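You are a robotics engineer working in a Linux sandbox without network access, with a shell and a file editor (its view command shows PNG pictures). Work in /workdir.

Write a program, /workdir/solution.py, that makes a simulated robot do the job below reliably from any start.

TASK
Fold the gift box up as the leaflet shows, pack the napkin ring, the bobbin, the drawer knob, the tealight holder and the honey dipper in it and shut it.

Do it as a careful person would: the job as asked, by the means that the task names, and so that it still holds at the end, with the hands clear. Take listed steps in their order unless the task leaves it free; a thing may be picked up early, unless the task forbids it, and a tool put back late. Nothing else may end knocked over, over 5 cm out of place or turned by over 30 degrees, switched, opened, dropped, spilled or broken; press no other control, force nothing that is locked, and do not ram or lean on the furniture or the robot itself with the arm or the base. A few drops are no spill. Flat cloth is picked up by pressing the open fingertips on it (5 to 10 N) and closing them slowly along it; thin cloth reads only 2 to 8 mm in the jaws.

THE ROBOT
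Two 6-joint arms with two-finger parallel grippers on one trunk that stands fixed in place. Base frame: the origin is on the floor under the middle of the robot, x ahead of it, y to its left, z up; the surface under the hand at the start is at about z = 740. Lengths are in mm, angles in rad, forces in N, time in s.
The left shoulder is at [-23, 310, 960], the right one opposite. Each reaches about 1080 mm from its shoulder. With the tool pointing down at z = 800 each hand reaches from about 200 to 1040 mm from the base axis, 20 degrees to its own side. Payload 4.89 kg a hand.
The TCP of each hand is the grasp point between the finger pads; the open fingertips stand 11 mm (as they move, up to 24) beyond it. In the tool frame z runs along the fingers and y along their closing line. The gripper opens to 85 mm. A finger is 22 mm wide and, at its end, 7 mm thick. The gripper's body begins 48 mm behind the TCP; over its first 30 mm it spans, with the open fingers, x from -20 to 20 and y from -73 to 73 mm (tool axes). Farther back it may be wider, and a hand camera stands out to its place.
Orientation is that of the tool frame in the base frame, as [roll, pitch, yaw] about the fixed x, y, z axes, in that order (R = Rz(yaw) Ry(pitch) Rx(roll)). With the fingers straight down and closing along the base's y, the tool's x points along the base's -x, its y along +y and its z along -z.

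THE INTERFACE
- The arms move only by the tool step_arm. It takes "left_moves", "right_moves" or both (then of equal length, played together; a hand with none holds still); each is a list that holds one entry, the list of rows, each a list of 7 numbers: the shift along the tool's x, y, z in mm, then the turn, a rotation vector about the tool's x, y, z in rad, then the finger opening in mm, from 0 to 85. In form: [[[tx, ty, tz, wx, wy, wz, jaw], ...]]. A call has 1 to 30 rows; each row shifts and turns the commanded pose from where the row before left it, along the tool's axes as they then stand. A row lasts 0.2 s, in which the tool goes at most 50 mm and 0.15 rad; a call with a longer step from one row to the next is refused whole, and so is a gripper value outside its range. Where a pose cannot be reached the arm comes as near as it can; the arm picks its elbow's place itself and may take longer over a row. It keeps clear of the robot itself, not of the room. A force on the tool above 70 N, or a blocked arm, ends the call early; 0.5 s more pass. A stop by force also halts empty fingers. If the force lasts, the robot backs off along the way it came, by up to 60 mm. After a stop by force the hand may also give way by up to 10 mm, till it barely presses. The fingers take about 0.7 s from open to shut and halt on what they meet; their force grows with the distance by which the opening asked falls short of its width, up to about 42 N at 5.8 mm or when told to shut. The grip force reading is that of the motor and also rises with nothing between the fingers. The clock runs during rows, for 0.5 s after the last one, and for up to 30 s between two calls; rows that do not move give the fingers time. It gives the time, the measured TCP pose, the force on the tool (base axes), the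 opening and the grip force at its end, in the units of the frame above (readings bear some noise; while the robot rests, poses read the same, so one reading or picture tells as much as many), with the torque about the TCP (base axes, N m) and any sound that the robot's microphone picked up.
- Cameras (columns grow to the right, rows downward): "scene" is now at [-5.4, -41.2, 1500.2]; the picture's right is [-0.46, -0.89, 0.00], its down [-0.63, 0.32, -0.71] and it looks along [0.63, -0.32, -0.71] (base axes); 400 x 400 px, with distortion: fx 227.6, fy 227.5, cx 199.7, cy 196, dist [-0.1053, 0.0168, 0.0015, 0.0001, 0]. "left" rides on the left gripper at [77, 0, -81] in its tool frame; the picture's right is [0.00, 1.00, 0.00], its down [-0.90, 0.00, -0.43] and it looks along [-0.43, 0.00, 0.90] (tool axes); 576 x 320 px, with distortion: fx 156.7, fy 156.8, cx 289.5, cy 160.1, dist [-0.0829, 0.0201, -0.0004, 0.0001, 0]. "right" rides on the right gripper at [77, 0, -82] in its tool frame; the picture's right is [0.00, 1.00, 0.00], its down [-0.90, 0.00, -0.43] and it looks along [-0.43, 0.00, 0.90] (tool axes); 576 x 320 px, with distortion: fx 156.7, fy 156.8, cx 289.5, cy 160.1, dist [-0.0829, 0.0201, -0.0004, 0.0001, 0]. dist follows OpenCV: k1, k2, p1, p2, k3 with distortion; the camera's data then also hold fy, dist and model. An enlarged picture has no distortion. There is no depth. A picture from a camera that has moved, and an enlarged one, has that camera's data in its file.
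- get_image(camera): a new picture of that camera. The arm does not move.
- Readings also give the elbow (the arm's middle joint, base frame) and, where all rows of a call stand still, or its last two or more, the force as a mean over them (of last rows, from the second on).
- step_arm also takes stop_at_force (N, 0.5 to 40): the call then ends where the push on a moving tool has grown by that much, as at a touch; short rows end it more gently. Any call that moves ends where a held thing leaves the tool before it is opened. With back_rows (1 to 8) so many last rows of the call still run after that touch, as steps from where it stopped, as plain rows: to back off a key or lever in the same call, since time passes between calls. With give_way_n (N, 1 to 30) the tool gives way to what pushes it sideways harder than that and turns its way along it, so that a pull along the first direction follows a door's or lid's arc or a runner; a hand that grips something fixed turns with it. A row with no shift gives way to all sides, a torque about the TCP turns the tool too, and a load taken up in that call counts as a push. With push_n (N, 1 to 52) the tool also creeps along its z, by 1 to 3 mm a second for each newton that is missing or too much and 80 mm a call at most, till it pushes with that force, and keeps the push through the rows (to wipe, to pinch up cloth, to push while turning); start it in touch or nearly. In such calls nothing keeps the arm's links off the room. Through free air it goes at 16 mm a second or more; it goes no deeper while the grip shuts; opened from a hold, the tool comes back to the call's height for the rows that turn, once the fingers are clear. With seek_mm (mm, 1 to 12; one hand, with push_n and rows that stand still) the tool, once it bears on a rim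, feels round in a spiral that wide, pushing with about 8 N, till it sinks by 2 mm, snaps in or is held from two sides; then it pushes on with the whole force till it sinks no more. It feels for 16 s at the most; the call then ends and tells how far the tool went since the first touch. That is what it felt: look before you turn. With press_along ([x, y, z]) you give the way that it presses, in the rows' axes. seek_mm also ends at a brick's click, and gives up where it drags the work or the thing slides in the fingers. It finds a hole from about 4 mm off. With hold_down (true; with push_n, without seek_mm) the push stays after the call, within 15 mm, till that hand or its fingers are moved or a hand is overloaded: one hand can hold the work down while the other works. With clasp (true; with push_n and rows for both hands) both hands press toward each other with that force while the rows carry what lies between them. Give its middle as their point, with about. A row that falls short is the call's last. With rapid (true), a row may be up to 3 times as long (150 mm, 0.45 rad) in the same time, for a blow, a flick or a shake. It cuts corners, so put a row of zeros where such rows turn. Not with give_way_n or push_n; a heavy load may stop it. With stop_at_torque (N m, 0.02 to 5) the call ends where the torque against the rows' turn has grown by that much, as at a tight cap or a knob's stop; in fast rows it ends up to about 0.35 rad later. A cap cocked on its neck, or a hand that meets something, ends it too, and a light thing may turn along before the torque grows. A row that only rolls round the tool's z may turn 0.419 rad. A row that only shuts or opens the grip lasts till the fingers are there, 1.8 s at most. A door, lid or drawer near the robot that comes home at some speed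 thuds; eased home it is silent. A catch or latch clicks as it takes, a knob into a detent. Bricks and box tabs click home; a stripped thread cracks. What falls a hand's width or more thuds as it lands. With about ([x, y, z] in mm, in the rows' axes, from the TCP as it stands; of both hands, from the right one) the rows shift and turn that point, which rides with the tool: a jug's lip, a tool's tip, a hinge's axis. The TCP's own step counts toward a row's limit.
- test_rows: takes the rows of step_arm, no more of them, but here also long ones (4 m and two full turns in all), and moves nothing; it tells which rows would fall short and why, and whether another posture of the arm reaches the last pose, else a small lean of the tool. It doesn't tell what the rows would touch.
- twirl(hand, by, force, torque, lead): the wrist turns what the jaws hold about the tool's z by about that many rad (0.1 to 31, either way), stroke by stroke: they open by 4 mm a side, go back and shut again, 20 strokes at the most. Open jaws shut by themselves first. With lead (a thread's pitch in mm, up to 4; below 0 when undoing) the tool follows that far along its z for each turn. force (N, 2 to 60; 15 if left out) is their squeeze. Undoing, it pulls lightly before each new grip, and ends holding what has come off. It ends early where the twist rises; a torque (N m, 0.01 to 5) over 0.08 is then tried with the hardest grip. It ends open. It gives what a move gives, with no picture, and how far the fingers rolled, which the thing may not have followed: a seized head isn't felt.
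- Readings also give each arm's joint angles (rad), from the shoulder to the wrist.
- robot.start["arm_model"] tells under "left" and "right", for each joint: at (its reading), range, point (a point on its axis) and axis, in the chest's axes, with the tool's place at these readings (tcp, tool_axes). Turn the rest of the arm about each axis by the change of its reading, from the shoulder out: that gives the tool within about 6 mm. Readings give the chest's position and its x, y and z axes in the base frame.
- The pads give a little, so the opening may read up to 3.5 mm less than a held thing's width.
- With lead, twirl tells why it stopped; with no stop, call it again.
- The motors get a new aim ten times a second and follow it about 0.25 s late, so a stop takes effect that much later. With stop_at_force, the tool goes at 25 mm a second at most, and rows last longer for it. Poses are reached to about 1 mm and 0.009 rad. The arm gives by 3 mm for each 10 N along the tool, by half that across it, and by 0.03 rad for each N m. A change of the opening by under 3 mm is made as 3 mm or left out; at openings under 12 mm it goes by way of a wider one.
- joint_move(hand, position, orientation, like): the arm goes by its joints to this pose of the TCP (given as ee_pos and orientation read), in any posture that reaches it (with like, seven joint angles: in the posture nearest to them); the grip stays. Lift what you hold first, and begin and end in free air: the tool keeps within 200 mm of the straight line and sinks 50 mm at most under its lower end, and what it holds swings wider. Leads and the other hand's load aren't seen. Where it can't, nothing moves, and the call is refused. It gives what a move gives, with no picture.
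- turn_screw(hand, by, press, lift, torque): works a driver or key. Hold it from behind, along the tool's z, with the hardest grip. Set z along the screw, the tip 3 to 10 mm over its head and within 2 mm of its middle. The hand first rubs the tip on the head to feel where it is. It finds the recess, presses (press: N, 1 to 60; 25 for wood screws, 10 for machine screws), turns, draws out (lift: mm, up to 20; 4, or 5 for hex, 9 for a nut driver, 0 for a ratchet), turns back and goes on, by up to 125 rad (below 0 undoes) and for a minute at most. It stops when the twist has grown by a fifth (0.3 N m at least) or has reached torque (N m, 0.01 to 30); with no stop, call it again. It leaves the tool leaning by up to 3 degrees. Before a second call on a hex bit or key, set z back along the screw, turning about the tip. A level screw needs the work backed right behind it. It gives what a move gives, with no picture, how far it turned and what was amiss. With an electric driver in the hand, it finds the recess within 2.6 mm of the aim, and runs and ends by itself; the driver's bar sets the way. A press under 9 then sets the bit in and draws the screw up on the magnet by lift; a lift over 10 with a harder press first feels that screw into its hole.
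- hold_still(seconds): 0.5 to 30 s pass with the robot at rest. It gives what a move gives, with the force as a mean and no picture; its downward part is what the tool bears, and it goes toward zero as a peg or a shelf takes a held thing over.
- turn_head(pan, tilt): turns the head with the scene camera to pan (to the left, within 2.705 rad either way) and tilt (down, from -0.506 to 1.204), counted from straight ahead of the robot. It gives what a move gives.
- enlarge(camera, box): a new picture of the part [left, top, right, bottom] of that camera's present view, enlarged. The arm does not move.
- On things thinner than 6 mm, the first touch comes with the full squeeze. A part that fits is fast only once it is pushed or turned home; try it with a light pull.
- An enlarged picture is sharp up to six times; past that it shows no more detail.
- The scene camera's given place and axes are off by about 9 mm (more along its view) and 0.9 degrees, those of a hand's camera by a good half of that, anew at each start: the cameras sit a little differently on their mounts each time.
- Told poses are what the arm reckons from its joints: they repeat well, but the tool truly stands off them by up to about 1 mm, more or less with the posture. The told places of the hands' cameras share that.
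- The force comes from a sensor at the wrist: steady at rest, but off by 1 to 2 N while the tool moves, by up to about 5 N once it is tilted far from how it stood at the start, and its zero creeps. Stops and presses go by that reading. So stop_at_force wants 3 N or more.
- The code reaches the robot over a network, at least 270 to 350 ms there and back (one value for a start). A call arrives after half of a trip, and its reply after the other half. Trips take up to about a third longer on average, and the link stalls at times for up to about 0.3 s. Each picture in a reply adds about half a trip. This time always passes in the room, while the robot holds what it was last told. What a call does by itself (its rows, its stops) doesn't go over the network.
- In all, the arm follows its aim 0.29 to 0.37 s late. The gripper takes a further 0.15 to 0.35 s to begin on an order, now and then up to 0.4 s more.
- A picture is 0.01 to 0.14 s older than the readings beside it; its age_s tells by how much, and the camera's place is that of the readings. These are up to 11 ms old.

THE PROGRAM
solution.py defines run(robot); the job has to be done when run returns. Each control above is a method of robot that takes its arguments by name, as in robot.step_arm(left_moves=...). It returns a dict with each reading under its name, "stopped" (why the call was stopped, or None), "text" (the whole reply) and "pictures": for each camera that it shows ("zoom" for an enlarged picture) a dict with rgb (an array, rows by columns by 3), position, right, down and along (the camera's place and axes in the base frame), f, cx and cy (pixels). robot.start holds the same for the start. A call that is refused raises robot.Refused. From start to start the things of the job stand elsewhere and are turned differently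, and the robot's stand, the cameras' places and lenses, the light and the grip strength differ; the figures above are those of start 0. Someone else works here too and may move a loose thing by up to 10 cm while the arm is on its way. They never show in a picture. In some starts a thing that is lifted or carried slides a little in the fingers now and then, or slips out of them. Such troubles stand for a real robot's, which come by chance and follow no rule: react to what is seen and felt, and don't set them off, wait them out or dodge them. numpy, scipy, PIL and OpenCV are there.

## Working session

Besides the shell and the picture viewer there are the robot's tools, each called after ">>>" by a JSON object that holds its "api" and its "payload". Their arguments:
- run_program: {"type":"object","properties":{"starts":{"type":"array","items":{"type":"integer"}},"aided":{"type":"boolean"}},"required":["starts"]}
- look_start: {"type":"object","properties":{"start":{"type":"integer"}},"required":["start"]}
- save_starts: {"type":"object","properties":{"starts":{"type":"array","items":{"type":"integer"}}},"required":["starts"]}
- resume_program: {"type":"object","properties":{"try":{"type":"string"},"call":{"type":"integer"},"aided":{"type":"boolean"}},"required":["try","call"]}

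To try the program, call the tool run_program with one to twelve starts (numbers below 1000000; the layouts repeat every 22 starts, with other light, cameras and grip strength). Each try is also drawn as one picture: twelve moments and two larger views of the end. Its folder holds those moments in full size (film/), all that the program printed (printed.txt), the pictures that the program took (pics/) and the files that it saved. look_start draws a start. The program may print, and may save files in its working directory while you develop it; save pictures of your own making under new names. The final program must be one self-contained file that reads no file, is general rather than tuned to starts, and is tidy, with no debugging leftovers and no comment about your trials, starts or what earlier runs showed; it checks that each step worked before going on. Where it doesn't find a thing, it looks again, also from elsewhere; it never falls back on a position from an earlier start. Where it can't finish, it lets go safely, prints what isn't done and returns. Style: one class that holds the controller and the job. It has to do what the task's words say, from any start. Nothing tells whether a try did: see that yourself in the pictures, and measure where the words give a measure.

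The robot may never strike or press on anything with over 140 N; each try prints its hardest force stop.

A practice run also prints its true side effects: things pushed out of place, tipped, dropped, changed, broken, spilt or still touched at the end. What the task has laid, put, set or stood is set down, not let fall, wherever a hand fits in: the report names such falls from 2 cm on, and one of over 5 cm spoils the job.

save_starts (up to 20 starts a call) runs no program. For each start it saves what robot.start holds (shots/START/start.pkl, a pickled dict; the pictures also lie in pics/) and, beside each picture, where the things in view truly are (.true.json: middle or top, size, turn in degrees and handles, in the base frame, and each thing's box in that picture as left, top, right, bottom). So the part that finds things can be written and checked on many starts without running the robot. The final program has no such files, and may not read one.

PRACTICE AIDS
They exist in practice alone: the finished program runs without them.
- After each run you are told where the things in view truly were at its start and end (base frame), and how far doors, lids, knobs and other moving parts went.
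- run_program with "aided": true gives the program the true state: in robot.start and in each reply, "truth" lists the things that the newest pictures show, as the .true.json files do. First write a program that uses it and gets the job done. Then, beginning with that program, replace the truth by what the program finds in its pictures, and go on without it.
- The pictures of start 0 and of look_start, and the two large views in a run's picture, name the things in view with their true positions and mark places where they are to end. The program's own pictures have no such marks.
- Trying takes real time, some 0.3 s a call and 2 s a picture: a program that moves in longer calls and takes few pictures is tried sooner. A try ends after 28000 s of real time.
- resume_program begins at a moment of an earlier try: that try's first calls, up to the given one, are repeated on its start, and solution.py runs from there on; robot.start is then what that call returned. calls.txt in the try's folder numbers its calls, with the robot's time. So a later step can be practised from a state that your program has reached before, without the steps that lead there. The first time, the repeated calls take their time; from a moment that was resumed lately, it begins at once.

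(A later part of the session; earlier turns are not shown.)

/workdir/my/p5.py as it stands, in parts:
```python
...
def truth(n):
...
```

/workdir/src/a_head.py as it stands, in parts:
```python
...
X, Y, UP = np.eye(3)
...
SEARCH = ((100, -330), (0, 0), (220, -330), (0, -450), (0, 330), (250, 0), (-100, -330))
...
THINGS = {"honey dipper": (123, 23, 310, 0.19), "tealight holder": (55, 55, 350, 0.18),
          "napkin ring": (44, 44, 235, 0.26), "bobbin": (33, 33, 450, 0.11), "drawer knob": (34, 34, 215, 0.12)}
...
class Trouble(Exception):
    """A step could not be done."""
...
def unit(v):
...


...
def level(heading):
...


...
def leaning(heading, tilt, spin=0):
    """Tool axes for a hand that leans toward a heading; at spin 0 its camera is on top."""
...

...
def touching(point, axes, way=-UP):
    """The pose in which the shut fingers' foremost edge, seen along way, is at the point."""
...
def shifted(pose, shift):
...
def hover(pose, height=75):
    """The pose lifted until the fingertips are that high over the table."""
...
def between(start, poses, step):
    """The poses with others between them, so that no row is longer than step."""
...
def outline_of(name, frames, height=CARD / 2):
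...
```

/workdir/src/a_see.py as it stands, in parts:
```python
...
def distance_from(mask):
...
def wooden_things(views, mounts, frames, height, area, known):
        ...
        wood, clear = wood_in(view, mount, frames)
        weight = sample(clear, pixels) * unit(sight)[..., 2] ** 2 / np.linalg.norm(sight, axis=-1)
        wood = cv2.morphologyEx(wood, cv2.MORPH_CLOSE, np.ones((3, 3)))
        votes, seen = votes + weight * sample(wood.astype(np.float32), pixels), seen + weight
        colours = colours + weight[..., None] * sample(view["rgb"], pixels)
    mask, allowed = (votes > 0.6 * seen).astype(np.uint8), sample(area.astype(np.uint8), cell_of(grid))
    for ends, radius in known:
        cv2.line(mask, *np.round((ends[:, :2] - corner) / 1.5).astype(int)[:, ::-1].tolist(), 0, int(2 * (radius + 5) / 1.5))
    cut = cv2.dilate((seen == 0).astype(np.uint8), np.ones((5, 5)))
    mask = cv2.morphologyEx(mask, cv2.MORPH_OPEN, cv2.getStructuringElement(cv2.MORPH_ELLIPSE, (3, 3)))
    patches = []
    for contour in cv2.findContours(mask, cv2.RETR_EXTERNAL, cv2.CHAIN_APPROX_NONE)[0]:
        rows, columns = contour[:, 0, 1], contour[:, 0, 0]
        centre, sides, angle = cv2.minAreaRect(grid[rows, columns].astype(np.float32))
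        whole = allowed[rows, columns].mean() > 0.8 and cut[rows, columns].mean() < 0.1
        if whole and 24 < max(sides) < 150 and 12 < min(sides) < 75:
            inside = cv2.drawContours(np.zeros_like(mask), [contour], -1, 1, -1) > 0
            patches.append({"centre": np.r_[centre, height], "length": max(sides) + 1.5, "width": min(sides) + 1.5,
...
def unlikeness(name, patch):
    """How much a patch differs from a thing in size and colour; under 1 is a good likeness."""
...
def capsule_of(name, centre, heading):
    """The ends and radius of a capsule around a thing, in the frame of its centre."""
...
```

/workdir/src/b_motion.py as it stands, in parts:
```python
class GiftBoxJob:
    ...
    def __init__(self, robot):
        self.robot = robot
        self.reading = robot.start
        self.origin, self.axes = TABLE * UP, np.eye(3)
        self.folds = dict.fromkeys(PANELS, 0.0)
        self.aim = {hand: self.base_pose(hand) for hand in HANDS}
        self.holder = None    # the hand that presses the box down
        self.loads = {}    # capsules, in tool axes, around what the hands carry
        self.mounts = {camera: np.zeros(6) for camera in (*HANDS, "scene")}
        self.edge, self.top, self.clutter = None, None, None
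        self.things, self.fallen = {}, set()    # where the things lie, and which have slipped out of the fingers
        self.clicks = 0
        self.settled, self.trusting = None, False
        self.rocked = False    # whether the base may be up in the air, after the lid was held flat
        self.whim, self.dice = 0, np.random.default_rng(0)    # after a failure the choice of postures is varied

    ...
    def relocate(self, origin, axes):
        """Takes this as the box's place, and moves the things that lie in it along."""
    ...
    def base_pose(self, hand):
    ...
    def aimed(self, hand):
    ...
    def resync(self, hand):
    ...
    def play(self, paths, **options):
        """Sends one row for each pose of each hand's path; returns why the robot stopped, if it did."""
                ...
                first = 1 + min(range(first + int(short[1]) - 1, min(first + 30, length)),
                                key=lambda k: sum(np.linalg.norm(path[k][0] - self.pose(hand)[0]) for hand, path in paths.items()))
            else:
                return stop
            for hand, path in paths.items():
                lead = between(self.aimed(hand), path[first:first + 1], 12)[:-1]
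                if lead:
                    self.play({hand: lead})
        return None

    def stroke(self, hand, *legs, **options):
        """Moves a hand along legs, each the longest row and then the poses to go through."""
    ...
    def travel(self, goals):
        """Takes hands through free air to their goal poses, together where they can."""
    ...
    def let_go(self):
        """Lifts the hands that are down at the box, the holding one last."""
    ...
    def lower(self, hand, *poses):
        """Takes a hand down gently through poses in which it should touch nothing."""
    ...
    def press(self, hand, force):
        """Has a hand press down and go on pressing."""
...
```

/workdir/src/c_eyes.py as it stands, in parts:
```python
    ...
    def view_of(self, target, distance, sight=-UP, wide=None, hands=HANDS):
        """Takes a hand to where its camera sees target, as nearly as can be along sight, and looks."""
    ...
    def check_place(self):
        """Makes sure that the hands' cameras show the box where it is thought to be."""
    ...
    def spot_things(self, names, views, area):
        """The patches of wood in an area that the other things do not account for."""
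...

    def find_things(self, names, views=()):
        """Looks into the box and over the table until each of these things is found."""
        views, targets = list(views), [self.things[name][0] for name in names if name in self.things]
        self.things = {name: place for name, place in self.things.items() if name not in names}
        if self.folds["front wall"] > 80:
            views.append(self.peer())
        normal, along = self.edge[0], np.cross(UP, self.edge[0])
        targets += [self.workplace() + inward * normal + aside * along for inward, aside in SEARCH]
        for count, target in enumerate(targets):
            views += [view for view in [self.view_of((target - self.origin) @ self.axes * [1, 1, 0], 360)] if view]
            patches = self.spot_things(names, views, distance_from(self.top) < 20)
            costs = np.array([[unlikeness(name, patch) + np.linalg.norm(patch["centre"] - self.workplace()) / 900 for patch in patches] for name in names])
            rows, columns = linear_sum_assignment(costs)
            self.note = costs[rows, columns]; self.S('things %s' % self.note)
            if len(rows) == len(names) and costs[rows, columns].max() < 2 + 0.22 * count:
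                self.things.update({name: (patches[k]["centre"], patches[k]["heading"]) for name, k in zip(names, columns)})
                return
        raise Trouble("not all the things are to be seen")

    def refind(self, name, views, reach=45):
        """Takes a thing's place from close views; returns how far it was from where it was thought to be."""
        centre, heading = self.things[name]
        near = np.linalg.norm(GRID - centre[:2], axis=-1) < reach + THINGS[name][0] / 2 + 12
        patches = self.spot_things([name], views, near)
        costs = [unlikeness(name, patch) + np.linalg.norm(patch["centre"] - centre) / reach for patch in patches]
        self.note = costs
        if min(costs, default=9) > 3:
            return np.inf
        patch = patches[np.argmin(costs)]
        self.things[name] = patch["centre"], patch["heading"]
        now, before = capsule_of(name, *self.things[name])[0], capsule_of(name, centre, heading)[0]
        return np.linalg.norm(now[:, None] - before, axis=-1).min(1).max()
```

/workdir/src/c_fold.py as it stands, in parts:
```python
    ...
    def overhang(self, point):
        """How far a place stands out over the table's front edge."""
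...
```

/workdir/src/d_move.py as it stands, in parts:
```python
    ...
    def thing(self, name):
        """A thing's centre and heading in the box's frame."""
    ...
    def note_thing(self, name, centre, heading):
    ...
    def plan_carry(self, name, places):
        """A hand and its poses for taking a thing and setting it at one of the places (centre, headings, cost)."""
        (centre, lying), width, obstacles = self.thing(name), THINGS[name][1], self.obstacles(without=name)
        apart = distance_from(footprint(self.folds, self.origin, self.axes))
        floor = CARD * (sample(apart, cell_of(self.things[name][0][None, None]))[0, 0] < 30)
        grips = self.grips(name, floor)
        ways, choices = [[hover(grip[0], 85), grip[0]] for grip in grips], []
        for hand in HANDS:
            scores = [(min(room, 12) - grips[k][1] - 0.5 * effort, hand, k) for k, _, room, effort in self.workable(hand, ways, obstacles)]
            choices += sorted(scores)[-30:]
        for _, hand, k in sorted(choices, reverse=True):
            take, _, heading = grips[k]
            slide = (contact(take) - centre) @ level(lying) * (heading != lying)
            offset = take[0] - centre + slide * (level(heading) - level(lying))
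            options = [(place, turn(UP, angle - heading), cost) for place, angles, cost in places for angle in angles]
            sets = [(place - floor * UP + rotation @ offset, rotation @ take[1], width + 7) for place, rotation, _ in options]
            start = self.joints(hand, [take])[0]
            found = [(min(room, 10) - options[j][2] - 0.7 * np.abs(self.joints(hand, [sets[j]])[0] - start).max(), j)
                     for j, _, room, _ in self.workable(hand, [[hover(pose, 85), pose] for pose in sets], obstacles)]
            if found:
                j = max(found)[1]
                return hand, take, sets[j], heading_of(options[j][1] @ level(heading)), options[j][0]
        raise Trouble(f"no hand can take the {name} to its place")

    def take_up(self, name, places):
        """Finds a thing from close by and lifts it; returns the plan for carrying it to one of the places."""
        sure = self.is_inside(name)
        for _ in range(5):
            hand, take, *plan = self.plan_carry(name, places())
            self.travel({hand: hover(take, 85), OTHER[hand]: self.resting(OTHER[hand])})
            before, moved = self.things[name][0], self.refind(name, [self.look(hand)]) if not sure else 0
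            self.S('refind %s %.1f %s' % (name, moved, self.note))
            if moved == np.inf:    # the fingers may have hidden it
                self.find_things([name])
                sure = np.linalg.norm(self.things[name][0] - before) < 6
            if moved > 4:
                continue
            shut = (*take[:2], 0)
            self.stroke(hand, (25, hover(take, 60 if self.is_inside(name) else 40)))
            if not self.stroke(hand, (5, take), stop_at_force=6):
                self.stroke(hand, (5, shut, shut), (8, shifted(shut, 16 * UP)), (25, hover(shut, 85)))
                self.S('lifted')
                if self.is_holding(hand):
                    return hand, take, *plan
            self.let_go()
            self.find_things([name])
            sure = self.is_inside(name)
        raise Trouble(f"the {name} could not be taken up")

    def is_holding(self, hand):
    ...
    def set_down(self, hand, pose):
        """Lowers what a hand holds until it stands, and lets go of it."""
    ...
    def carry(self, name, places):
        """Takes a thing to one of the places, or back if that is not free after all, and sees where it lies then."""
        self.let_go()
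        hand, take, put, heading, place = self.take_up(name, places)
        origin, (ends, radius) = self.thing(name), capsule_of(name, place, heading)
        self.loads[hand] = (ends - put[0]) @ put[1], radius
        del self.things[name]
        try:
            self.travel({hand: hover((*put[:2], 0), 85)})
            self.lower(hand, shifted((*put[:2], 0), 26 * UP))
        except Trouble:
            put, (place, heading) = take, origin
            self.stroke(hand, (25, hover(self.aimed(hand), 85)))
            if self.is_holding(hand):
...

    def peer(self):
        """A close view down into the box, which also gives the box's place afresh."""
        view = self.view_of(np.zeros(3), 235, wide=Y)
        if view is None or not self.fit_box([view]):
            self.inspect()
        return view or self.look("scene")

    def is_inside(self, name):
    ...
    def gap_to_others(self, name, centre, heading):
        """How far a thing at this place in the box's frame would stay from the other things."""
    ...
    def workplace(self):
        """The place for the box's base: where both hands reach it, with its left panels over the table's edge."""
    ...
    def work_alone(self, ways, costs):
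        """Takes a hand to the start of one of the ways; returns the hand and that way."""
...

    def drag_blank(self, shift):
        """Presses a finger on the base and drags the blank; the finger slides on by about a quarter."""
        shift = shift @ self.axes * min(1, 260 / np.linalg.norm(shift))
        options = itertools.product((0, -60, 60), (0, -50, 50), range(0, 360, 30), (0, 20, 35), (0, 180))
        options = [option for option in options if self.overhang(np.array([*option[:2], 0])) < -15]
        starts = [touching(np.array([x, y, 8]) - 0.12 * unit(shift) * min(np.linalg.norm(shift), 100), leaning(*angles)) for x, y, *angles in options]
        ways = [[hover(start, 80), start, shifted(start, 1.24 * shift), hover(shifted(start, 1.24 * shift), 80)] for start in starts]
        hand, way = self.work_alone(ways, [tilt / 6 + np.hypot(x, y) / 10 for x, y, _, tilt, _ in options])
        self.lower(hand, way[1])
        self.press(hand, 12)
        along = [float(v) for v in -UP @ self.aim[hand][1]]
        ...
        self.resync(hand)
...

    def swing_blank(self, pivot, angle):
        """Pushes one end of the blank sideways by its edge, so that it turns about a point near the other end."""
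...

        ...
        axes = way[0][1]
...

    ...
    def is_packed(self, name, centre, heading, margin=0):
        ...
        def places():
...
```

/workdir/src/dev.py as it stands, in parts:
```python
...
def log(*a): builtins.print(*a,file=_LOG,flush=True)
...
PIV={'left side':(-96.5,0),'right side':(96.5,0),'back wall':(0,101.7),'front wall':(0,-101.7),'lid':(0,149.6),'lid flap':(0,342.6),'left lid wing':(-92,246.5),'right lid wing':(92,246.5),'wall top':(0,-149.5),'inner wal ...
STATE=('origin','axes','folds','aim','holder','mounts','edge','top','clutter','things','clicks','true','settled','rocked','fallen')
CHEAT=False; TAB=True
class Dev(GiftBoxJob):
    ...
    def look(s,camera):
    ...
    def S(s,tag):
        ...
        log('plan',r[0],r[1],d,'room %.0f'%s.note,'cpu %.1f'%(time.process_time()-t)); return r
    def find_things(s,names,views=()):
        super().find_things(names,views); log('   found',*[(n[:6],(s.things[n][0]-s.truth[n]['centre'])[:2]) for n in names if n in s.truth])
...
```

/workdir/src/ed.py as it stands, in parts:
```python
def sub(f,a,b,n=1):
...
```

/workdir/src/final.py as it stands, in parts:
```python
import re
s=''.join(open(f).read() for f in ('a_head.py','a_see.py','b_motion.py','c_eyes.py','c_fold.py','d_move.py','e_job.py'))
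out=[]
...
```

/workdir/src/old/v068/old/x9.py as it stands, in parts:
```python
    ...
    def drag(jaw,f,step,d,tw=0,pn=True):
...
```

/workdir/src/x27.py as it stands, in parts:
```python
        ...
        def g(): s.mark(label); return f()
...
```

```bash
cd /workdir/src; mkdir -p old/pre_slide; cp a_head.py a_see.py b_motion.py c_eyes.py c_fold.py d_move.py e_job.py old/pre_slide/; cat > /tmp/e3.py <<'EOF'
from ed import *
sub('b_motion.py','''        self.things, self.fallen = {}, set()    # where the things lie, and which have slipped out of the fingers
''','''        self.things, self.last_seen = {}, {}    # where the things lie, and where those that are sought were last
        self.fallen = set()    # the things that have slipped out of the fingers
''')
f='c_eyes.py'
between(f,'    def find_things(','    def refind(','''    def find_things(self, names, views=()):
        """Looks into the box and over the table until each of these things is found, not far from where it was."""
        def cost(name, patch):
            expected, spread = (self.last_seen[name], 200) if name in self.last_seen else (self.workplace(), 900)
            return unlikeness(name, patch) + np.linalg.norm(patch["centre"] - expected) / spread
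        self.last_seen.update({name: self.things.pop(name)[0] for name in names if name in self.things})
        views, targets = list(views), [self.last_seen[name] for name in names if name in self.last_seen]
        if self.folds["front wall"] > 80:
            views.append(self.peer())
        normal, along = self.edge[0], np.cross(UP, self.edge[0])
        targets += [self.workplace() + inward * normal + aside * along for inward, aside in SEARCH]
        for count, target in enumerate(targets):
            views += [view for view in [self.view_of((target - self.origin) @ self.axes * [1, 1, 0], 360)] if view]
            patches = self.spot_things(names, views, distance_from(self.top) < 20)
            costs = np.array([[cost(name, patch) for patch in patches] for name in names])
            rows, columns = linear_sum_assignment(costs)
            self.note = costs[rows, columns]; self.S('things %s' % self.note)
            if len(rows) == len(names) and costs[rows, columns].max() < 2 + 0.22 * count:
                self.things.update({name: (patches[k]["centre"], patches[k]["heading"]) for name, k in zip(names, columns)})
                return
        raise Trouble("not all the things are to be seen")

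''')
f='a_see.py'
sub(f,'''    cut = cv2.dilate((seen == 0).astype(np.uint8), np.ones((5, 5)))
''','''    # A patch that runs into an unseen part is not whole, but a thing may well lie against the box.
    base = outline_of("base", frames)
    by_box = cv2.fillConvexPoly(0 * mask, np.round((base[:, :2] - corner) / 1.5).astype(np.int32)[:, ::-1], 1)
    cut = cv2.dilate((seen == 0).astype(np.uint8), np.ones((5, 5))) > cv2.dilate(by_box, np.ones((21, 21)))
''')
f='d_move.py'
sub(f,'''        raise Trouble(f"no hand can take the {name} to its place")
''','''        return None
''')
sub(f,'''            hand, take, *plan = self.plan_carry(name, places())
''','''            plan = self.plan_carry(name, places())
            if not plan and self.is_at_wall(name):
                self.draw_from_wall(name)
                continue
            if not plan:
                raise Trouble(f"no hand can take the {name} to its place")
            hand, take, *_ = plan
''')
sub(f,"return hand, take, *plan","return plan")
between(f,'''        self.loads[hand] = (ends - put[0])''','''    def peer(self):''','''        self.loads[hand], trouble = ((ends - put[0]) @ put[1], radius), None
        self.last_seen[name] = self.things.pop(name)[0]
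        try:
            self.travel({hand: hover((*put[:2], 0), 85)})
            if self.is_packed(name, place, heading):
                self.check_place()
            self.lower(hand, shifted((*put[:2], 0), 26 * UP))
        except Trouble as error:
            put, (place, heading), trouble = take, origin, error
            self.stroke(hand, (25, hover(self.aimed(hand), 85)))
            if self.is_holding(hand):
                self.travel({hand: hover((*put[:2], 0), 85)})
        finally:
            del self.loads[hand]
        if not self.is_holding(hand):
            self.fallen.add(name)
            self.last_seen[name] = np.r_[self.base_pose(hand)[0][:2], self.origin[2]]
            self.let_go()
            self.find_things([name])
            raise Trouble(f"the {name} slipped out of the fingers")
        self.set_down(hand, put)
        self.note_thing(name, place, heading)
        if self.refind(name, [self.peer() if self.is_inside(name) else self.look(hand)]) == np.inf:
            self.find_things([name])
        self.S('set %s %s' % (name, self.thing(name)[0] - place))
        if trouble:
            raise trouble

    def gap_to_walls(self, name, shift=0):
        """How far a thing, shifted by so much, would stay from the walls on its own side of them."""
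        ends, radius = capsule_of(name, *self.thing(name))
        beyond = np.abs(ends + shift)[:, :2].max(1) - 99
        return (-beyond if self.is_inside(name) else beyond).min() - radius

    def is_at_wall(self, name):
        return self.folds["front wall"] > 80 and self.gap_to_walls(name) < 30

    def draw_from_wall(self, name):
        """Presses a finger on a thing that lies too near a wall to be gripped, and draws it into the open."""
        centre, heading = self.thing(name)

        def room(shift):
            return min(self.gap_to_walls(name, shift), self.gap_to_others(name, centre + shift, heading) + 20)
        shift = max((far * level(angle) for far in (30, 50) for angle in range(0, 360, 30)), key=room)
        options = list(itertools.product(range(0, 360, 30), (0, 15, 30), (0, 90, 180)))
        starts = [touching(np.r_[centre[:2], 44], leaning(*angles)) for angles in options]
        self.drag(starts, [tilt / 3 for _, tilt, _ in options], shift, 5)
        self.note_thing(name, centre + shift, heading)
        self.find_things([name])

''')
between(f,'    def drag_blank(','    def swing_blank(','''    def drag(self, starts, costs, shift, force):
        """Presses a finger down from one of the starts and draws it along."""
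        ways = [[hover(start, 80), start, shifted(start, shift), hover(shifted(start, shift), 80)] for start in starts]
        hand, way = self.work_alone(ways, costs)
        self.lower(hand, way[1])
        self.press(hand, force)
        self.S('pressing')
        along = [float(v) for v in -UP @ self.aim[hand][1]]
        self.stroke(hand, (10, shifted(self.aimed(hand), shift)), push_n=force, press_along=along)
        self.S('dragged')
        self.resync(hand)
        self.stroke(hand, (25, hover(self.aimed(hand), 80)))

    def drag_blank(self, shift):
        """Drags the blank by its base; the finger slides on by about a quarter."""
        shift = shift @ self.axes * min(1, 260 / np.linalg.norm(shift))
        options = itertools.product((0, -60, 60), (0, -50, 50), range(0, 360, 30), (0, 20, 35), (0, 180))
        options = [option for option in options if self.overhang(np.array([*option[:2], 0])) < -15]
        lead = 0.12 * unit(shift) * min(np.linalg.norm(shift), 100)
        starts = [touching(np.array([x, y, 8]) - lead, leaning(*angles)) for x, y, *angles in options]
        self.drag(starts, [tilt / 6 + np.hypot(x, y) / 10 for x, y, _, tilt, _ in options], 1.24 * shift, 12)
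        self.relocate(self.origin + self.axes @ shift, self.axes)

''')
sub(f,'''            try:
                self.plan_carry(name, places())
            except Trouble:
                apart =''','''            if not self.plan_carry(name, places()) and not self.is_at_wall(name):    # nearer by, there are more grips
                apart =''')
sub('dev.py',"'rocked','fallen')","'rocked','fallen','last_seen')")
EOF
PYTHONPATH=. python3 /tmp/e3.py && python3 final.py && sed -n '/def plan_carry/,/def is_holding/p' d_move.py; for s in 20 21 23 24 25 26 27 28 29 30 31; do echo -n "$s: "; grep -E "^== (honey|teal|napkin|bobbin|drawer)" ../runs/090_start5000$s/log.txt | awk '{printf "%s %s; ", $2, ($3 ~ /^#/ ? $3 : $4)}'; echo; done
```

```text
    def plan_carry(self, name, places):
        """A hand and its poses for taking a thing and setting it at one of the places (centre, headings, cost)."""
        (centre, lying), width, obstacles = self.thing(name), THINGS[name][1], self.obstacles(without=name)
        apart = distance_from(footprint(self.folds, self.origin, self.axes))
        floor = CARD * (sample(apart, cell_of(self.things[name][0][None, None]))[0, 0] < 30)
        grips = self.grips(name, floor)
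        ways, choices = [[hover(grip[0], 85), grip[0]] for grip in grips], []
        for hand in HANDS:
            scores = [(min(room, 12) - grips[k][1] - 0.5 * effort, hand, k) for k, _, room, effort in self.workable(hand, ways, obstacles)]
            choices += sorted(scores)[-30:]
        for _, hand, k in sorted(choices, reverse=True):
            take, _, heading = grips[k]
            slide = (contact(take) - centre) @ level(lying) * (heading != lying)
            offset = take[0] - centre + slide * (level(heading) - level(lying))
            options = [(place, turn(UP, angle - heading), cost) for place, angles, cost in places for angle in angles]
            sets = [(place - floor * UP + rotation @ offset, rotation @ take[1], width + 7) for place, rotation, _ in options]
            start = self.joints(hand, [take])[0]
            found = [(min(room, 10) - options[j][2] - 0.7 * np.abs(self.joints(hand, [sets[j]])[0] - start).max(), j)
                     for j, _, room, _ in self.workable(hand, [[hover(pose, 85), pose] for pose in sets], obstacles)]
            if found:
                j = max(found)[1]
                return hand, take, sets[j], heading_of(options[j][1] @ level(heading)), options[j][0]
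        return None

    def take_up(self, name, places):
        """Finds a thing from close by and lifts it; returns the plan for carrying it to one of the places."""
        sure = self.is_inside(name)
        for _ in range(5):
            plan = self.plan_carry(name, places())
            if not plan and self.is_at_wall(name):
                self.draw_from_wall(name)
                continue
            if not plan:
                raise Trouble(f"no hand can take the {name} to its place")
            hand, take, *_ = plan
            self.travel({hand: hover(take, 85), OTHER[hand]: self.resting(OTHER[hand])})
            before, moved = self.things[name][0], self.refind(name, [self.look(hand)]) if not sure else 0
            self.S('refind %s %.1f %s' % (name, moved, self.note))
            if moved == np.inf:    # the fingers may have hidden it
                self.find_things([name])
                sure = np.linalg.norm(self.things[name][0] - before) < 6
            if moved > 4:
                continue
            shut = (*take[:2], 0)
            self.stroke(hand, (25, hover(take, 60 if self.is_inside(name) else 40)))
            if not self.stroke(hand, (5, take), stop_at_force=6):
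                self.stroke(hand, (5, shut, shut), (8, shifted(shut, 16 * UP)), (25, hover(shut, 85)))
                self.S('lifted')
                if self.is_holding(hand):
                    return plan
            self.let_go()
            self.find_things([name])
            sure = self.is_inside(name)
        raise Trouble(f"the {name} could not be taken up")

    def is_holding(self, hand):
20: honey #271; honey #288; tealight #299; napkin #313; napkin #340; bobbin #360; drawer #372; 
21: honey #230; tealight #242; napkin #261; bobbin #280; bobbin #302; drawer #313; drawer #343; drawer #358; drawer #373; drawer #388; drawer #403; drawer #418; 
23: honey #254; tealight #266; napkin #278; bobbin #292; bobbin #322; bobbin #341; bobbin #360; bobbin #379; bobbin #398; bobbin #417; 
24: honey #265; honey #304; honey #323; honey #342; honey #361; honey #380; honey #399; 
25: honey #246; honey #265; tealight #276; napkin #288; napkin #305; bobbin #321; drawer #333; 
26: honey #272; tealight #286; tealight #308; napkin #319; bobbin #343; drawer #362; 
27: honey #257; tealight #269; napkin #281; bobbin #293; bobbin #309; drawer #320; drawer #356; drawer #375; drawer #394; drawer #413; drawer #432; drawer #451; 
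28: honey #278; honey #296; tealight #307; napkin #321; bobbin #333; bobbin #363; bobbin #383; bobbin #403; bobbin #423; bobbin #443; bobbin #465; 
29: honey #305; tealight #317; napkin #329; napkin #345; bobbin #361; drawer #373; drawer #389; 
30: honey #265; tealight #277; tealight #317; tealight #345; tealight #364; tealight #383; tealight #402; tealight #421; 
31: honey #218; tealight #232; tealight #249; napkin #260; bobbin #278; bobbin #305; bobbin #327; bobbin #345; bobbin #367; bobbin #385; bobbin #407; 
```

```bash
cd /workdir/src; cat > x29.py <<'EOF'
_Dev=Dev
class Dev(_Dev):
    """Staged drops near the walls."""
    def __init__(s,robot):
        super().__init__(robot)
        s.rng=np.random.default_rng(int(robot.start['time_s'])+SEED)
        s.drop=set(s.rng.choice(list(THINGS),NDROP,replace=False)); s.dropping=None
    def carry(s,name,places):
        s.dropping=name if name in s.drop and s.folds['front wall']>80 else None
        return super().carry(name,places)
    def travel(s,goals):
        if s.loads and s.dropping:
            name=s.dropping; s.dropping=None; s.drop.discard(name); (h,g),=goals.items(); r=THINGS[name][1]/2; U=s.rng.uniform
            kind=s.rng.choice(KINDS)
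            xy={'out':(U(-50,80),-104-r-U(-4,14)),'side':(102+r+U(-4,14),U(-80,20)),'front':(U(-70,70),-92+r+U(-4,8)),'in':(s.rng.choice([-1,1])*(94-r-U(-4,8)),U(-70,20)),'any':(U(-70,70),U(-75,70))}[kind]
            c=g[0]+s.loads[h][0].mean(0)@g[1].T
            try: super().travel({h:shifted(g,np.r_[np.array(xy)-c[:2],-12])})
            except Trouble as e:
                log('PRINT not staged',e); return super().travel(goals)
            j=s.reading[h+'_opening']; p=s.aimed(h)
            s.play({h:[(*p[:2],min(85,j+10))]*4}); s.play({h:[(*p[:2],0)]*3})
            log('PRINT DROPPED',name,kind,np.array(xy))
            raise Trouble('a move was stopped: staged')
        return super().travel(goals)
    def find_things(s,names,views=()):
        try: super().find_things(names,views)
        finally:
            t=s.truth.get(names[0],{}); log('PRINT sought',names[0],s.thing(names[0])[0] if names[0] in s.things else None,'true',(t.get('centre',0)-s.origin)@s.axes,'tilt',t.get('tilt'))
    def draw_from_wall(s,name):
        log('PRINT DRAW',name); super().draw_from_wall(name)
SEED,NDROP,KINDS=1,3,('out','side','front','in')
EOF
cat > r4.sh <<'EOF'
#!/bin/bash
./go.sh "x29.py x27.py" '090_start500025#246,090_start500027#257,090_start500023#254,090_start500031#218' 'honey dipper' $1
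EOF
chmod +x r4.sh; ./r4.sh
```

```text
resume 090_start500025 call 246 t 673
resume 090_start500027 call 257 t 705
resume 090_start500023 call 254 t 703
resume 090_start500031 call 218 t 590
```

>>> {"api": "resume_program", "payload": {"try": "090_start500025", "call": 246, "aided": true}}

```text
start 500025: the program ran to its end; ended at 984 s after 154 calls; force stops 0; side effects: none; picture: runs/091_start500025/film.png
truly, at the start (base frame, mm): gift box middle [656.0, -215.0, 742.0], turned -4.0 degrees; napkin ring middle [686.0, -600.0, 751.0], turned -24.0 degrees; gift box inside top [656.0, -213.0, 743.0], turned -4.0 degrees; bobbin middle [755.0, -498.0, 752.0], turned 56.0 degrees; drawer knob middle [551.0, -522.0, 752.0], turned -133.0 degrees; tealight holder middle [901.0, -409.0, 751.0], turned -116.0 degrees; honey dipper middle [863.0, -489.0, 751.0], turned 11.0 degrees; gift box left back ear middle [543.0, -82.0, 742.0], turned to -0.0 degrees (shut 90.0, open 0.0); gift box left lid wing middle [561.0, 41.0, 741.0], turned to 0.0 degrees (shut 90.0, open 0.0); gift box back wall middle [664.0, -89.0, 742.0], turned to -0.1 degrees (shut 90.0, open 0.0); gift box lid middle [671.0, 31.0, 741.0], turned to 0.1 degrees (shut 90.0, open 0.0); gift box left front ear middle [527.0, -334.0, 742.0], turned to -0.0 degrees (shut 90.0, open 0.0); gift box left side middle [535.0, -207.0, 742.0], turned to -0.0 degrees (shut 90.0, open 0.0); gift box inner wall middle [644.0, -394.0, 742.0], turned to 0.0 degrees (shut 90.0, open 0.0); gift box wall top middle [646.0, -367.0, 742.0], turned to 0.0 degrees (shut 90.0, open 0.0); gift box front wall middle [648.0, -340.0, 742.0], turned to -0.0 degrees (shut 90.0, open 0.0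)
truly, at the end (base frame, mm): gift box middle [569.0, -122.0, 741.0], turned -3.0 degrees; napkin ring middle [611.0, -117.0, 754.0], turned 143.0 degrees; gift box inside top [569.0, -121.0, 743.0], turned -3.0 degrees; bobbin middle [535.0, -167.0, 755.0], turned -122.0 degrees; drawer knob middle [601.0, -165.0, 755.0], turned -61.0 degrees; tealight holder middle [531.0, -112.0, 754.0], turned 135.0 degrees; honey dipper middle [570.0, -57.0, 754.0], turned -3.0 degrees; vane middle [545.0, 483.0, 768.0], turned -90.0 degrees; vane middle [601.0, 483.0, 768.0], turned -90.0 degrees; vane hub middle [570.0, 655.0, 749.0], turned -90.0 degrees; vane middle [657.0, 483.0, 768.0], turned -90.0 degrees
truly, parts that move: gift box left back ear turns from 90 (shut) to 0 (open) degrees: -0 at the start, -75.6 to 157.9 on the way, 89.4 at the end; gift box left lid wing turns from 90 (shut) to 0 (open) degrees: 0 at the start, 0 to 172 on the way, 97.9 at the end; gift box back wall turns from 90 (shut) to 0 (open) degrees: -0.1 at the start, -0.1 to 90.5 on the way, 87.4 at the end; gift box lid turns from 90 (shut) to 0 (open) degrees: 0.1 at the start, -2.2 to 93.1 on the way, 93.1 at the end; gift box left front ear turns from 90 (shut) to 0 (open) degrees: -0 at the start, -75.7 to 143.4 on the way, 89.6 at the end; gift box left side turns from 90 (shut) to 0 (open) degrees: -0 at the start, -0 to 159.9 on the way, 89.5 at the end; gift box inner wall turns from 90 (shut) to 0 (open) degrees: 0 at the start, 0 to 112.2 on the way, 87.4 at the end; gift box wall top turns from 90 (shut) to 0 (open) degrees: 0 at the start, 0 to 97.8 on the way, 91.8 at the end
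Trying again: the tealight holder slipped out of the fingers.
Trying again: the napkin ring slipped out of the fingers.
Trying again: the bobbin slipped out of the fingers.
The box is folded, packed and shut.
```

>>> {"api": "resume_program", "payload": {"try": "090_start500027", "call": 257, "aided": true}}

```text
start 500027: the program ran to its end; ended at 997 s after 156 calls; force stops 0; side effects: honey dipper was let fall 5 cm into its place; picture: runs/092_start500027/film.png
truly, at the start (base frame, mm): gift box middle [638.0, 350.0, 741.0], turned 70.0 degrees; napkin ring middle [820.0, 63.0, 751.0], turned -53.0 degrees; gift box inside top [636.0, 350.0, 743.0], turned 70.0 degrees; bobbin middle [1044.0, 350.0, 752.0], turned -20.0 degrees; drawer knob middle [915.0, 237.0, 752.0], turned -138.0 degrees; tealight holder middle [900.0, 130.0, 751.0], turned -2.0 degrees; honey dipper middle [934.0, 364.0, 751.0], turned -155.0 degrees; gift box right back ear middle [562.0, 506.0, 741.0], turned to 0.0 degrees (shut 90.0, open 0.0); gift box back wall middle [520.0, 393.0, 741.0], turned to -0.0 degrees (shut 90.0, open 0.0); gift box right lid wing middle [442.0, 539.0, 741.0], turned to 0.0 degrees (shut 90.0, open 0.0); gift box lid middle [407.0, 434.0, 741.0], turned to 0.0 degrees (shut 90.0, open 0.0); gift box right side middle [679.0, 463.0, 741.0], turned to 0.0 degrees (shut 90.0, open 0.0); gift box left back ear middle [479.0, 279.0, 741.0], turned to 0.0 degrees (shut 90.0, open 0.0); gift box left lid wing middle [366.0, 331.0, 741.0], turned to 0.0 degrees (shut 90.0, open 0.0); gift box lid flap middle [298.0, 474.0, 741.0], turned to 0.0 degrees (shut 90.0, open 0.0); gift box left side middle [597.0, 236.0, 741.0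], turned to 0.0 degrees (shut 90.0, open 0.0)
truly, at the end (base frame, mm): gift box middle [607.0, 256.0, 741.0], turned 45.0 degrees; napkin ring middle [820.0, 63.0, 751.0], turned -53.0 degrees; gift box inside top [605.0, 257.0, 743.0], turned 45.0 degrees; bobbin middle [1044.0, 350.0, 752.0], turned -20.0 degrees; drawer knob middle [915.0, 237.0, 752.0], turned -138.0 degrees; tealight holder middle [900.0, 130.0, 751.0], turned -2.0 degrees; honey dipper middle [640.0, 173.0, 776.0], turned -136.0 degrees; gift box lid flap middle [392.0, 473.0, 884.0], turned to 66.8 degrees (shut 90.0, open 0.0); gift box right lid wing middle [516.0, 475.0, 831.0], turned to 97.5 degrees (shut 90.0, open 0.0); gift box lid middle [447.0, 417.0, 813.0], turned to 6.1 degrees (shut 90.0, open 0.0); gift box left lid wing middle [388.0, 349.0, 831.0], turned to 96.4 degrees (shut 90.0, open 0.0); gift box right back ear middle [585.0, 378.0, 766.0], turned to 82.1 degrees (shut 90.0, open 0.0)
truly, parts that move: gift box right back ear turns from 90 (shut) to 0 (open) degrees: 0 at the start, -78.9 to 160.1 on the way, 82.1 at the end; gift box back wall turns from 90 (shut) to 0 (open) degrees: -0 at the start, -0.1 to 33 on the way, 25.8 at the end; gift box right lid wing turns from 90 (shut) to 0 (open) degrees: 0 at the start, 0 to 172 on the way, 97.5 at the end; gift box lid turns from 90 (shut) to 0 (open) degrees: 0 at the start, -0.9 to 79.2 on the way, 6.1 at the end; gift box right side turns from 90 (shut) to 0 (open) degrees: 0 at the start, 0 to 161.1 on the way, 89.1 at the end; gift box left back ear turns from 90 (shut) to 0 (open) degrees: 0 at the start, -74.3 to 161.6 on the way, 86.3 at the end; gift box left lid wing turns from 90 (shut) to 0 (open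) degrees: 0 at the start, 0 to 172 on the way, 96.4 at the end; gift box lid flap turns from 90 (shut) to 0 (open) degrees: 0 at the start, 0 to 130.9 on the way, 66.8 at the end
Trying again: not all the things are to be seen.
Trying again: not all the things are to be seen.
Trying again: not all the things are to be seen.
Trying again: not all the things are to be seen.
Trying again: not all the things are to be seen.
Trying again: not all the things are to be seen.
Trying again: not all the things are to be seen.
Not done: honey dipper; tealight holder; napkin ring; bobbin; drawer knob; shut
```

>>> {"api": "resume_program", "payload": {"try": "090_start500023", "call": 254, "aided": true}}

```text
start 500023: the program ran to its end; ended at 1013 s after 145 calls; force stops 0; side effects: none; picture: runs/093_start500023/film.png
truly, at the start (base frame, mm): gift box middle [740.0, 289.0, 741.0], turned 36.0 degrees; napkin ring middle [1092.0, 231.0, 751.0], turned -107.0 degrees; gift box inside top [739.0, 291.0, 743.0], turned 36.0 degrees; bobbin middle [831.0, 19.0, 752.0], turned -10.0 degrees; drawer knob middle [944.0, 337.0, 752.0], turned 116.0 degrees; tealight holder middle [1019.0, 141.0, 751.0], turned -37.0 degrees; honey dipper middle [892.0, 152.0, 753.0], turned 145.0 degrees; gift box lid middle [596.0, 489.0, 741.0], turned to 0.0 degrees (shut 90.0, open 0.0); gift box back wall middle [666.0, 392.0, 741.0], turned to -0.0 degrees (shut 90.0, open 0.0); gift box right lid wing middle [684.0, 557.0, 741.0], turned to 0.0 degrees (shut 90.0, open 0.0); gift box right back ear middle [764.0, 461.0, 741.0], turned to 0.0 degrees (shut 90.0, open 0.0); gift box left lid wing middle [504.0, 427.0, 741.0], turned to 0.0 degrees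 (shut 90.0, open 0.0); gift box lid flap middle [528.0, 583.0, 741.0], turned to 0.0 degrees (shut 90.0, open 0.0); gift box left back ear middle [569.0, 321.0, 741.0], turned to 0.0 degrees (shut 90.0, open 0.0); gift box right side middle [837.0, 360.0, 741.0], turned to 0.0 degrees (shut 90.0, open 0.0); gift box left side middle [642.0, 219.0, 741.0], turned to 0.0 degrees (shut 90.0, open 0.0)
truly, at the end (base frame, mm): gift box middle [620.0, 245.0, 741.0], turned 42.0 degrees; gift box inside top [619.0, 247.0, 743.0], turned 42.0 degrees; bobbin middle [623.0, 197.0, 760.0], turned -148.0 degrees; drawer knob middle [674.0, 239.0, 755.0], turned -50.0 degrees; tealight holder middle [568.0, 219.0, 754.0], turned 178.0 degrees; honey dipper middle [574.0, 294.0, 754.0], turned 42.0 degrees
truly, parts that move: gift box lid turns from 90 (shut) to 0 (open) degrees: 0 at the start, -1.6 to 92.5 on the way, 92.5 at the end; gift box back wall turns from 90 (shut) to 0 (open) degrees: -0 at the start, -0 to 90.5 on the way, 88.2 at the end; gift box right lid wing turns from 90 (shut) to 0 (open) degrees: 0 at the start, 0 to 172 on the way, 97.3 at the end; gift box right back ear turns from 90 (shut) to 0 (open) degrees: 0 at the start, -78.9 to 157.7 on the way, 89.4 at the end; gift box left lid wing turns from 90 (shut) to 0 (open) degrees: 0 at the start, 0 to 172 on the way, 97.9 at the end; gift box lid flap turns from 90 (shut) to 0 (open) degrees: 0 at the start, 0 to 131.4 on the way, 87.4 at the end; gift box left back ear turns from 90 (shut) to 0 (open) degrees: 0 at the start, -73.3 to 163 on the way, 89.5 at the end; gift box right side turns from 90 (shut) to 0 (open) degrees: 0 at the start, 0 to 161 on the way, 89 at the end
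Trying again: the tealight holder slipped out of the fingers.
Trying again: the bobbin slipped out of the fingers.
Trying again: the drawer knob slipped out of the fingers.
The box is folded, packed and shut.
```

>>> {"api": "resume_program", "payload": {"try": "090_start500031", "call": 218, "aided": true}}

```text
start 500031: the program ran to its end; ended at 1102 s after 257 calls; force stops 0; side effects: none; picture: runs/094_start500031/film.png
truly, at the start (base frame, mm): gift box middle [572.0, -210.0, 741.0], turned 2.0 degrees; napkin ring middle [588.0, -507.0, 751.0], turned -19.0 degrees; gift box inside top [572.0, -209.0, 743.0], turned 2.0 degrees; bobbin middle [582.0, -607.0, 752.0], turned -6.0 degrees; drawer knob middle [480.0, -469.0, 752.0], turned -159.0 degrees; tealight holder middle [787.0, -407.0, 751.0], turned -83.0 degrees; honey dipper middle [879.0, -551.0, 751.0], turned -16.0 degrees; gift box back wall middle [567.0, -85.0, 741.0], turned to -0.0 degrees (shut 90.0, open 0.0); gift box left back ear middle [447.0, -90.0, 741.0], turned to 0.0 degrees (shut 90.0, open 0.0); gift box lid middle [563.0, 36.0, 741.0], turned to 0.0 degrees (shut 90.0, open 0.0); gift box right back ear middle [688.0, -80.0, 741.0], turned to 0.0 degrees (shut 90.0, open 0.0); gift box left lid wing middle [452.0, 35.0, 741.0], turned to 0.0 degrees (shut 90.0, open 0.0); gift box left side middle [452.0, -215.0, 741.0], turned to 0.0 degrees (shut 90.0, open 0.0); gift box right lid wing middle [673.0, 43.0, 741.0], turned to 0.0 degrees (shut 90.0, open 0.0); gift box right side middle [693.0, -206.0, 741.0], turned to 0.0 degrees (shut 90.0, open 0.0); gift box lid flap middle [558.0, 152.0, 741.0], turned to 0.0 degrees (shut 90.0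, open 0.0)
truly, at the end (base frame, mm): gift box middle [511.0, -148.0, 741.0], turned 22.0 degrees; napkin ring middle [545.0, -121.0, 754.0], turned -42.0 degrees; gift box inside top [511.0, -147.0, 743.0], turned 22.0 degrees; bobbin middle [502.0, -209.0, 755.0], turned 136.0 degrees; drawer knob middle [560.0, -174.0, 755.0], turned -76.0 degrees; tealight holder middle [468.0, -151.0, 754.0], turned -115.0 degrees; honey dipper middle [488.0, -83.0, 753.0], turned -156.0 degrees; vane middle [495.0, 483.0, 768.0], turned -90.0 degrees; vane middle [551.0, 483.0, 768.0], turned -90.0 degrees; vane hub middle [520.0, 655.0, 749.0], turned -90.0 degrees; vane middle [607.0, 483.0, 768.0], turned -90.0 degrees; candle middle [653.0, 625.0, 776.0], turned -90.0 degrees; vane middle [663.0, 483.0, 768.0], turned -90.0 degrees
truly, parts that move: gift box back wall turns from 90 (shut) to 0 (open) degrees: -0 at the start, -0 to 90.5 on the way, 87.5 at the end; gift box left back ear turns from 90 (shut) to 0 (open) degrees: 0 at the start, -74.6 to 157.2 on the way, 89.4 at the end; gift box lid turns from 90 (shut) to 0 (open) degrees: 0 at the start, -2.2 to 94.4 on the way, 94.4 at the end; gift box right back ear turns from 90 (shut) to 0 (open) degrees: 0 at the start, -78.6 to 159 on the way, 89.4 at the end; gift box left lid wing turns from 90 (shut) to 0 (open) degrees: 0 at the start, 0 to 172 on the way, 97.3 at the end; gift box left side turns from 90 (shut) to 0 (open) degrees: 0 at the start, 0 to 159.6 on the way, 89.6 at the end; gift box right lid wing turns from 90 (shut) to 0 (open) degrees: 0 at the start, 0 to 172 on the way, 96.5 at the end; gift box right side turns from 90 (shut) to 0 (open) degrees: 0 at the start, 0 to 160.8 on the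 way, 89.2 at the end
Trying again: not all the things are to be seen.
Trying again: the box is not where it was.
Trying again: the tealight holder slipped out of the fingers.
Trying again: the bobbin slipped out of the fingers.
The box is folded, packed and shut.
```

```bash
cd /workdir/runs; for r in 091* 092* 093* 094*; do echo "## $r"; grep -E "PRINT|^pressing|^dragged|FAILED|^set " $r/log.txt | cut -c1-150 | uniq | head -40; done
```

```text
## 091_start500025
set honey dipper [-0.4 -6.  -3. ] #260 702.0 R [ 54.4  -1.  152.7] F [0 0 0] j85 d[ 1.3 -1.5] 0.1 
PRINT DROPPED tealight holder front [ 32.1 -60.2]
PRINT sought tealight holder [ 30.7 -55.1  13. ] true [ 31.5 -61.3  14. ] tilt 0
PRINT Trying again: the tealight holder slipped out of the fingers.
set tealight holder [ 0.4 -5.2 -3. ] #290 765.8 R [ 55.8  -2.  151.1] F [ 1 -1  0] j85 d[ 1.7 -1.5] 0.0 
PRINT DROPPED napkin ring out [   6.7 -129.1]
PRINT sought napkin ring [  62.6 -150.9   13. ] true [  61.8 -151.    11. ] tilt 0
PRINT Trying again: the napkin ring slipped out of the fingers.
PRINT sought napkin ring [  62.8 -150.7   13. ] true [  62.7 -150.8   11. ] tilt 0
set napkin ring [-1.6  1.6 -3. ] #325 832.6 L [ 50.5   0.7 151.6] F [1 2 0] j85 d[-1.6 -1.6] 0.1 
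PRINT DROPPED bobbin out [  26.1 -121.5]
PRINT sought bobbin [  27.6 -198.2   13. ] true [  28.3 -120.    84. ] tilt 0
PRINT Trying again: the bobbin slipped out of the fingers.
PRINT sought bobbin [  33.6 -197.6   13. ] true [  28.2 -120.5   84. ] tilt 0
set bobbin [ 1.   0.2 -3. ] #362 901.6 R [ 51.4  14.9 152.2] F [-1 -1  0] j85 d[ 1.9 -1.4] 0.2 
set drawer knob [ 0.6  0.3 -3. ] #376 930.1 R [ 50.8  14.2 153.2] F [ 0 -1 -1] j85 d[ 1.6 -1.7] 0.2 
PRINT The box is folded, packed and shut.
## 092_start500027
PRINT DROPPED honey dipper front [-39.7 -83.6]
PRINT sought honey dipper None true [-33.9 -82.3  36. ] tilt 22
PRINT Trying again: not all the things are to be seen.
PRINT sought honey dipper None true [-33.8 -82.7  36. ] tilt 22
PRINT Trying again: not all the things are to be seen.
PRINT sought honey dipper None true [-34.  -82.7  36. ] tilt 22
PRINT Trying again: not all the things are to be seen.
PRINT sought honey dipper None true [-33.7 -82.7  36. ] tilt 22
PRINT Trying again: not all the things are to be seen.
PRINT sought honey dipper None true [-33.8 -82.5  36. ] tilt 22
PRINT Trying again: not all the things are to be seen.
PRINT sought honey dipper None true [-33.7 -82.6  36. ] tilt 22
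PRINT Trying again: not all the things are to be seen.
PRINT sought honey dipper None true [-33.9 -82.3  36. ] tilt 22
PRINT Trying again: not all the things are to be seen.
PRINT Not done: honey dipper; tealight holder; napkin ring; bobbin; drawer knob; shut
## 093_start500023
set honey dipper [ 0.3 -3.4 -3. ] #268 733.0 L [ 54.6  -0.1 152.5] F [1 1 1] j85 d[ 2.8 -0.5] -0.1 
PRINT DROPPED tealight holder front [-56.7 -61.9]
PRINT sought tealight holder [-53.1 -59.8  13. ] true [-50.5 -66.6  14. ] tilt 0
PRINT Trying again: the tealight holder slipped out of the fingers.
set tealight holder [-6.1  7.8 -3. ] #297 794.0 L [ 55.5   4.7 153.4] F [1 0 0] j85 d[ 2.5 -0.7] -0.1 
set napkin ring [-3.2 -1.6 -3. ] #311 826.8 L [ 51.3 -14.4 153. ] F [1 0 0] j85 d[ 1.6 -1.3] -0.0 
PRINT DROPPED bobbin in [-75.8 -12.9]
PRINT sought bobbin [-46.5 -52.9  13. ] true [-44.4 -48.4  20. ] tilt 90
PRINT Trying again: the bobbin slipped out of the fingers.
set bobbin [ 1.2  6.  -3. ] #340 890.8 L [ 52.4 -15.8 154.3] F [1 1 0] j85 d[ 1.4 -1.5] 0.0 
PRINT DROPPED drawer knob side [119.8 -13.3]
PRINT sought drawer knob [168.7  47.2  13. ] true [171.9  47.5  12. ] tilt 180
PRINT Trying again: the drawer knob slipped out of the fingers.
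PRINT sought drawer knob [169.9  48.2  13. ] true [173.3  48.4  12. ] tilt 180
set drawer knob [-1.5  2.3 -3. ] #375 956.9 L [ 52.6  13.7 152.9] F [1 0 1] j85 d[ 2.9 -0.4] -0.1 
PRINT The box is folded, packed and shut.
## 094_start500031
PRINT DROPPED honey dipper out [  70.9 -118.6]
PRINT sought honey dipper None true [  70.5 -111.6   11. ] tilt 36
PRINT Trying again: not all the things are to be seen.
PRINT sought honey dipper [  69.9 -111.1   13. ] true [  70.4 -111.6   11. ] tilt 36
PRINT sought honey dipper [  69.9 -114.8   13. ] true [  69.6 -114.6   11. ] tilt 36
   fit [277, 278] FAILED [(44, 292), (9, 210)] [3.  3.6 0.9] d[-63.6 172.1] -0.9 tilt1 | LBE 90(84)
PRINT sought honey dipper [  68.9 -112.4   13. ] true [  68.2 -114.7   10. ] tilt 72
set honey dipper [-1.   2.4  0. ] #290 731.4 d[1.1 0.5] -0.1 
PRINT Trying again: the box is not where it was.
PRINT sought honey dipper [  68.1 -112.7   13. ] true [  67.7 -114.8   10. ] tilt 72
PRINT sought honey dipper [  69.2 -111.8   13. ] true [  69.  -113.3   10. ] tilt 72
set honey dipper [-0.6 53.5 -0. ] #323 797.4 d[0.8 0.5] 0.1 
pressing #326 809.3 hold15 d[1.  0.4] 0.1 
dragged  #327 811.7 L [42.8 34.2 26.6] F [-5 -1 12] j0 d[41.2 31. ] 3.3 BW=30
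pressing #335 828.4 hold16 d[0.6 0.9] -0.2 
dragged  #336 831.1 R [-1.3 66.9 26.8] F [ 0 -4 11] j0 d[ 2.  63.1] 0.0 
set honey dipper [ 2.7 -3.3 -3. ] #355 867.4 R [ 53.2  -0.1 152.4] F [0 0 1] j85 d[0.8 0.3] -0.0 
PRINT DROPPED tealight holder out [  74.2 -138.7]
PRINT sought tealight holder [  74.3 -139.    13. ] true [  74.1 -135.1   11. ] tilt 0
PRINT Trying again: the tealight holder slipped out of the fingers.
PRINT sought tealight holder [  73.2 -138.2   13. ] true [  74.  -135.5   11. ] tilt 0
set tealight holder [ 2.2 -2.1 -3. ] #389 929.2 R [ 50.8  14.1 152.8] F [0 1 0] j85 d[0.4 0.5] -0.0 
set napkin ring [-0.9 -2.2 -3. ] #403 957.9 R [ 52.7 -13.7 152.9] F [0 0 0] j85 d[0.8 0.6] 0.0 
PRINT DROPPED bobbin side [118.  -14.3]
PRINT sought bobbin [120.1 -17.6  13. ] true [115.2 -16.   12. ] tilt 0
PRINT Trying again: the bobbin slipped out of the fingers.
PRINT sought bobbin [119.3 -17.5  13. ] true [115.1 -15.9  12. ] tilt 0
set bobbin [ 0.2 -7.1 -3. ] #437 1020.8 R [ 51.5  14.6 152.8] F [0 0 0] j85 d[0.4 0.3] 0.0 
set drawer knob [ 0.7 -2.5 -3. ] #451 1049.0 R [ 51.6  13.6 153. ] F [ 0  1 -1] j85 d[0.7 0.3] 0.1 
PRINT The box is folded, packed and shut.
```

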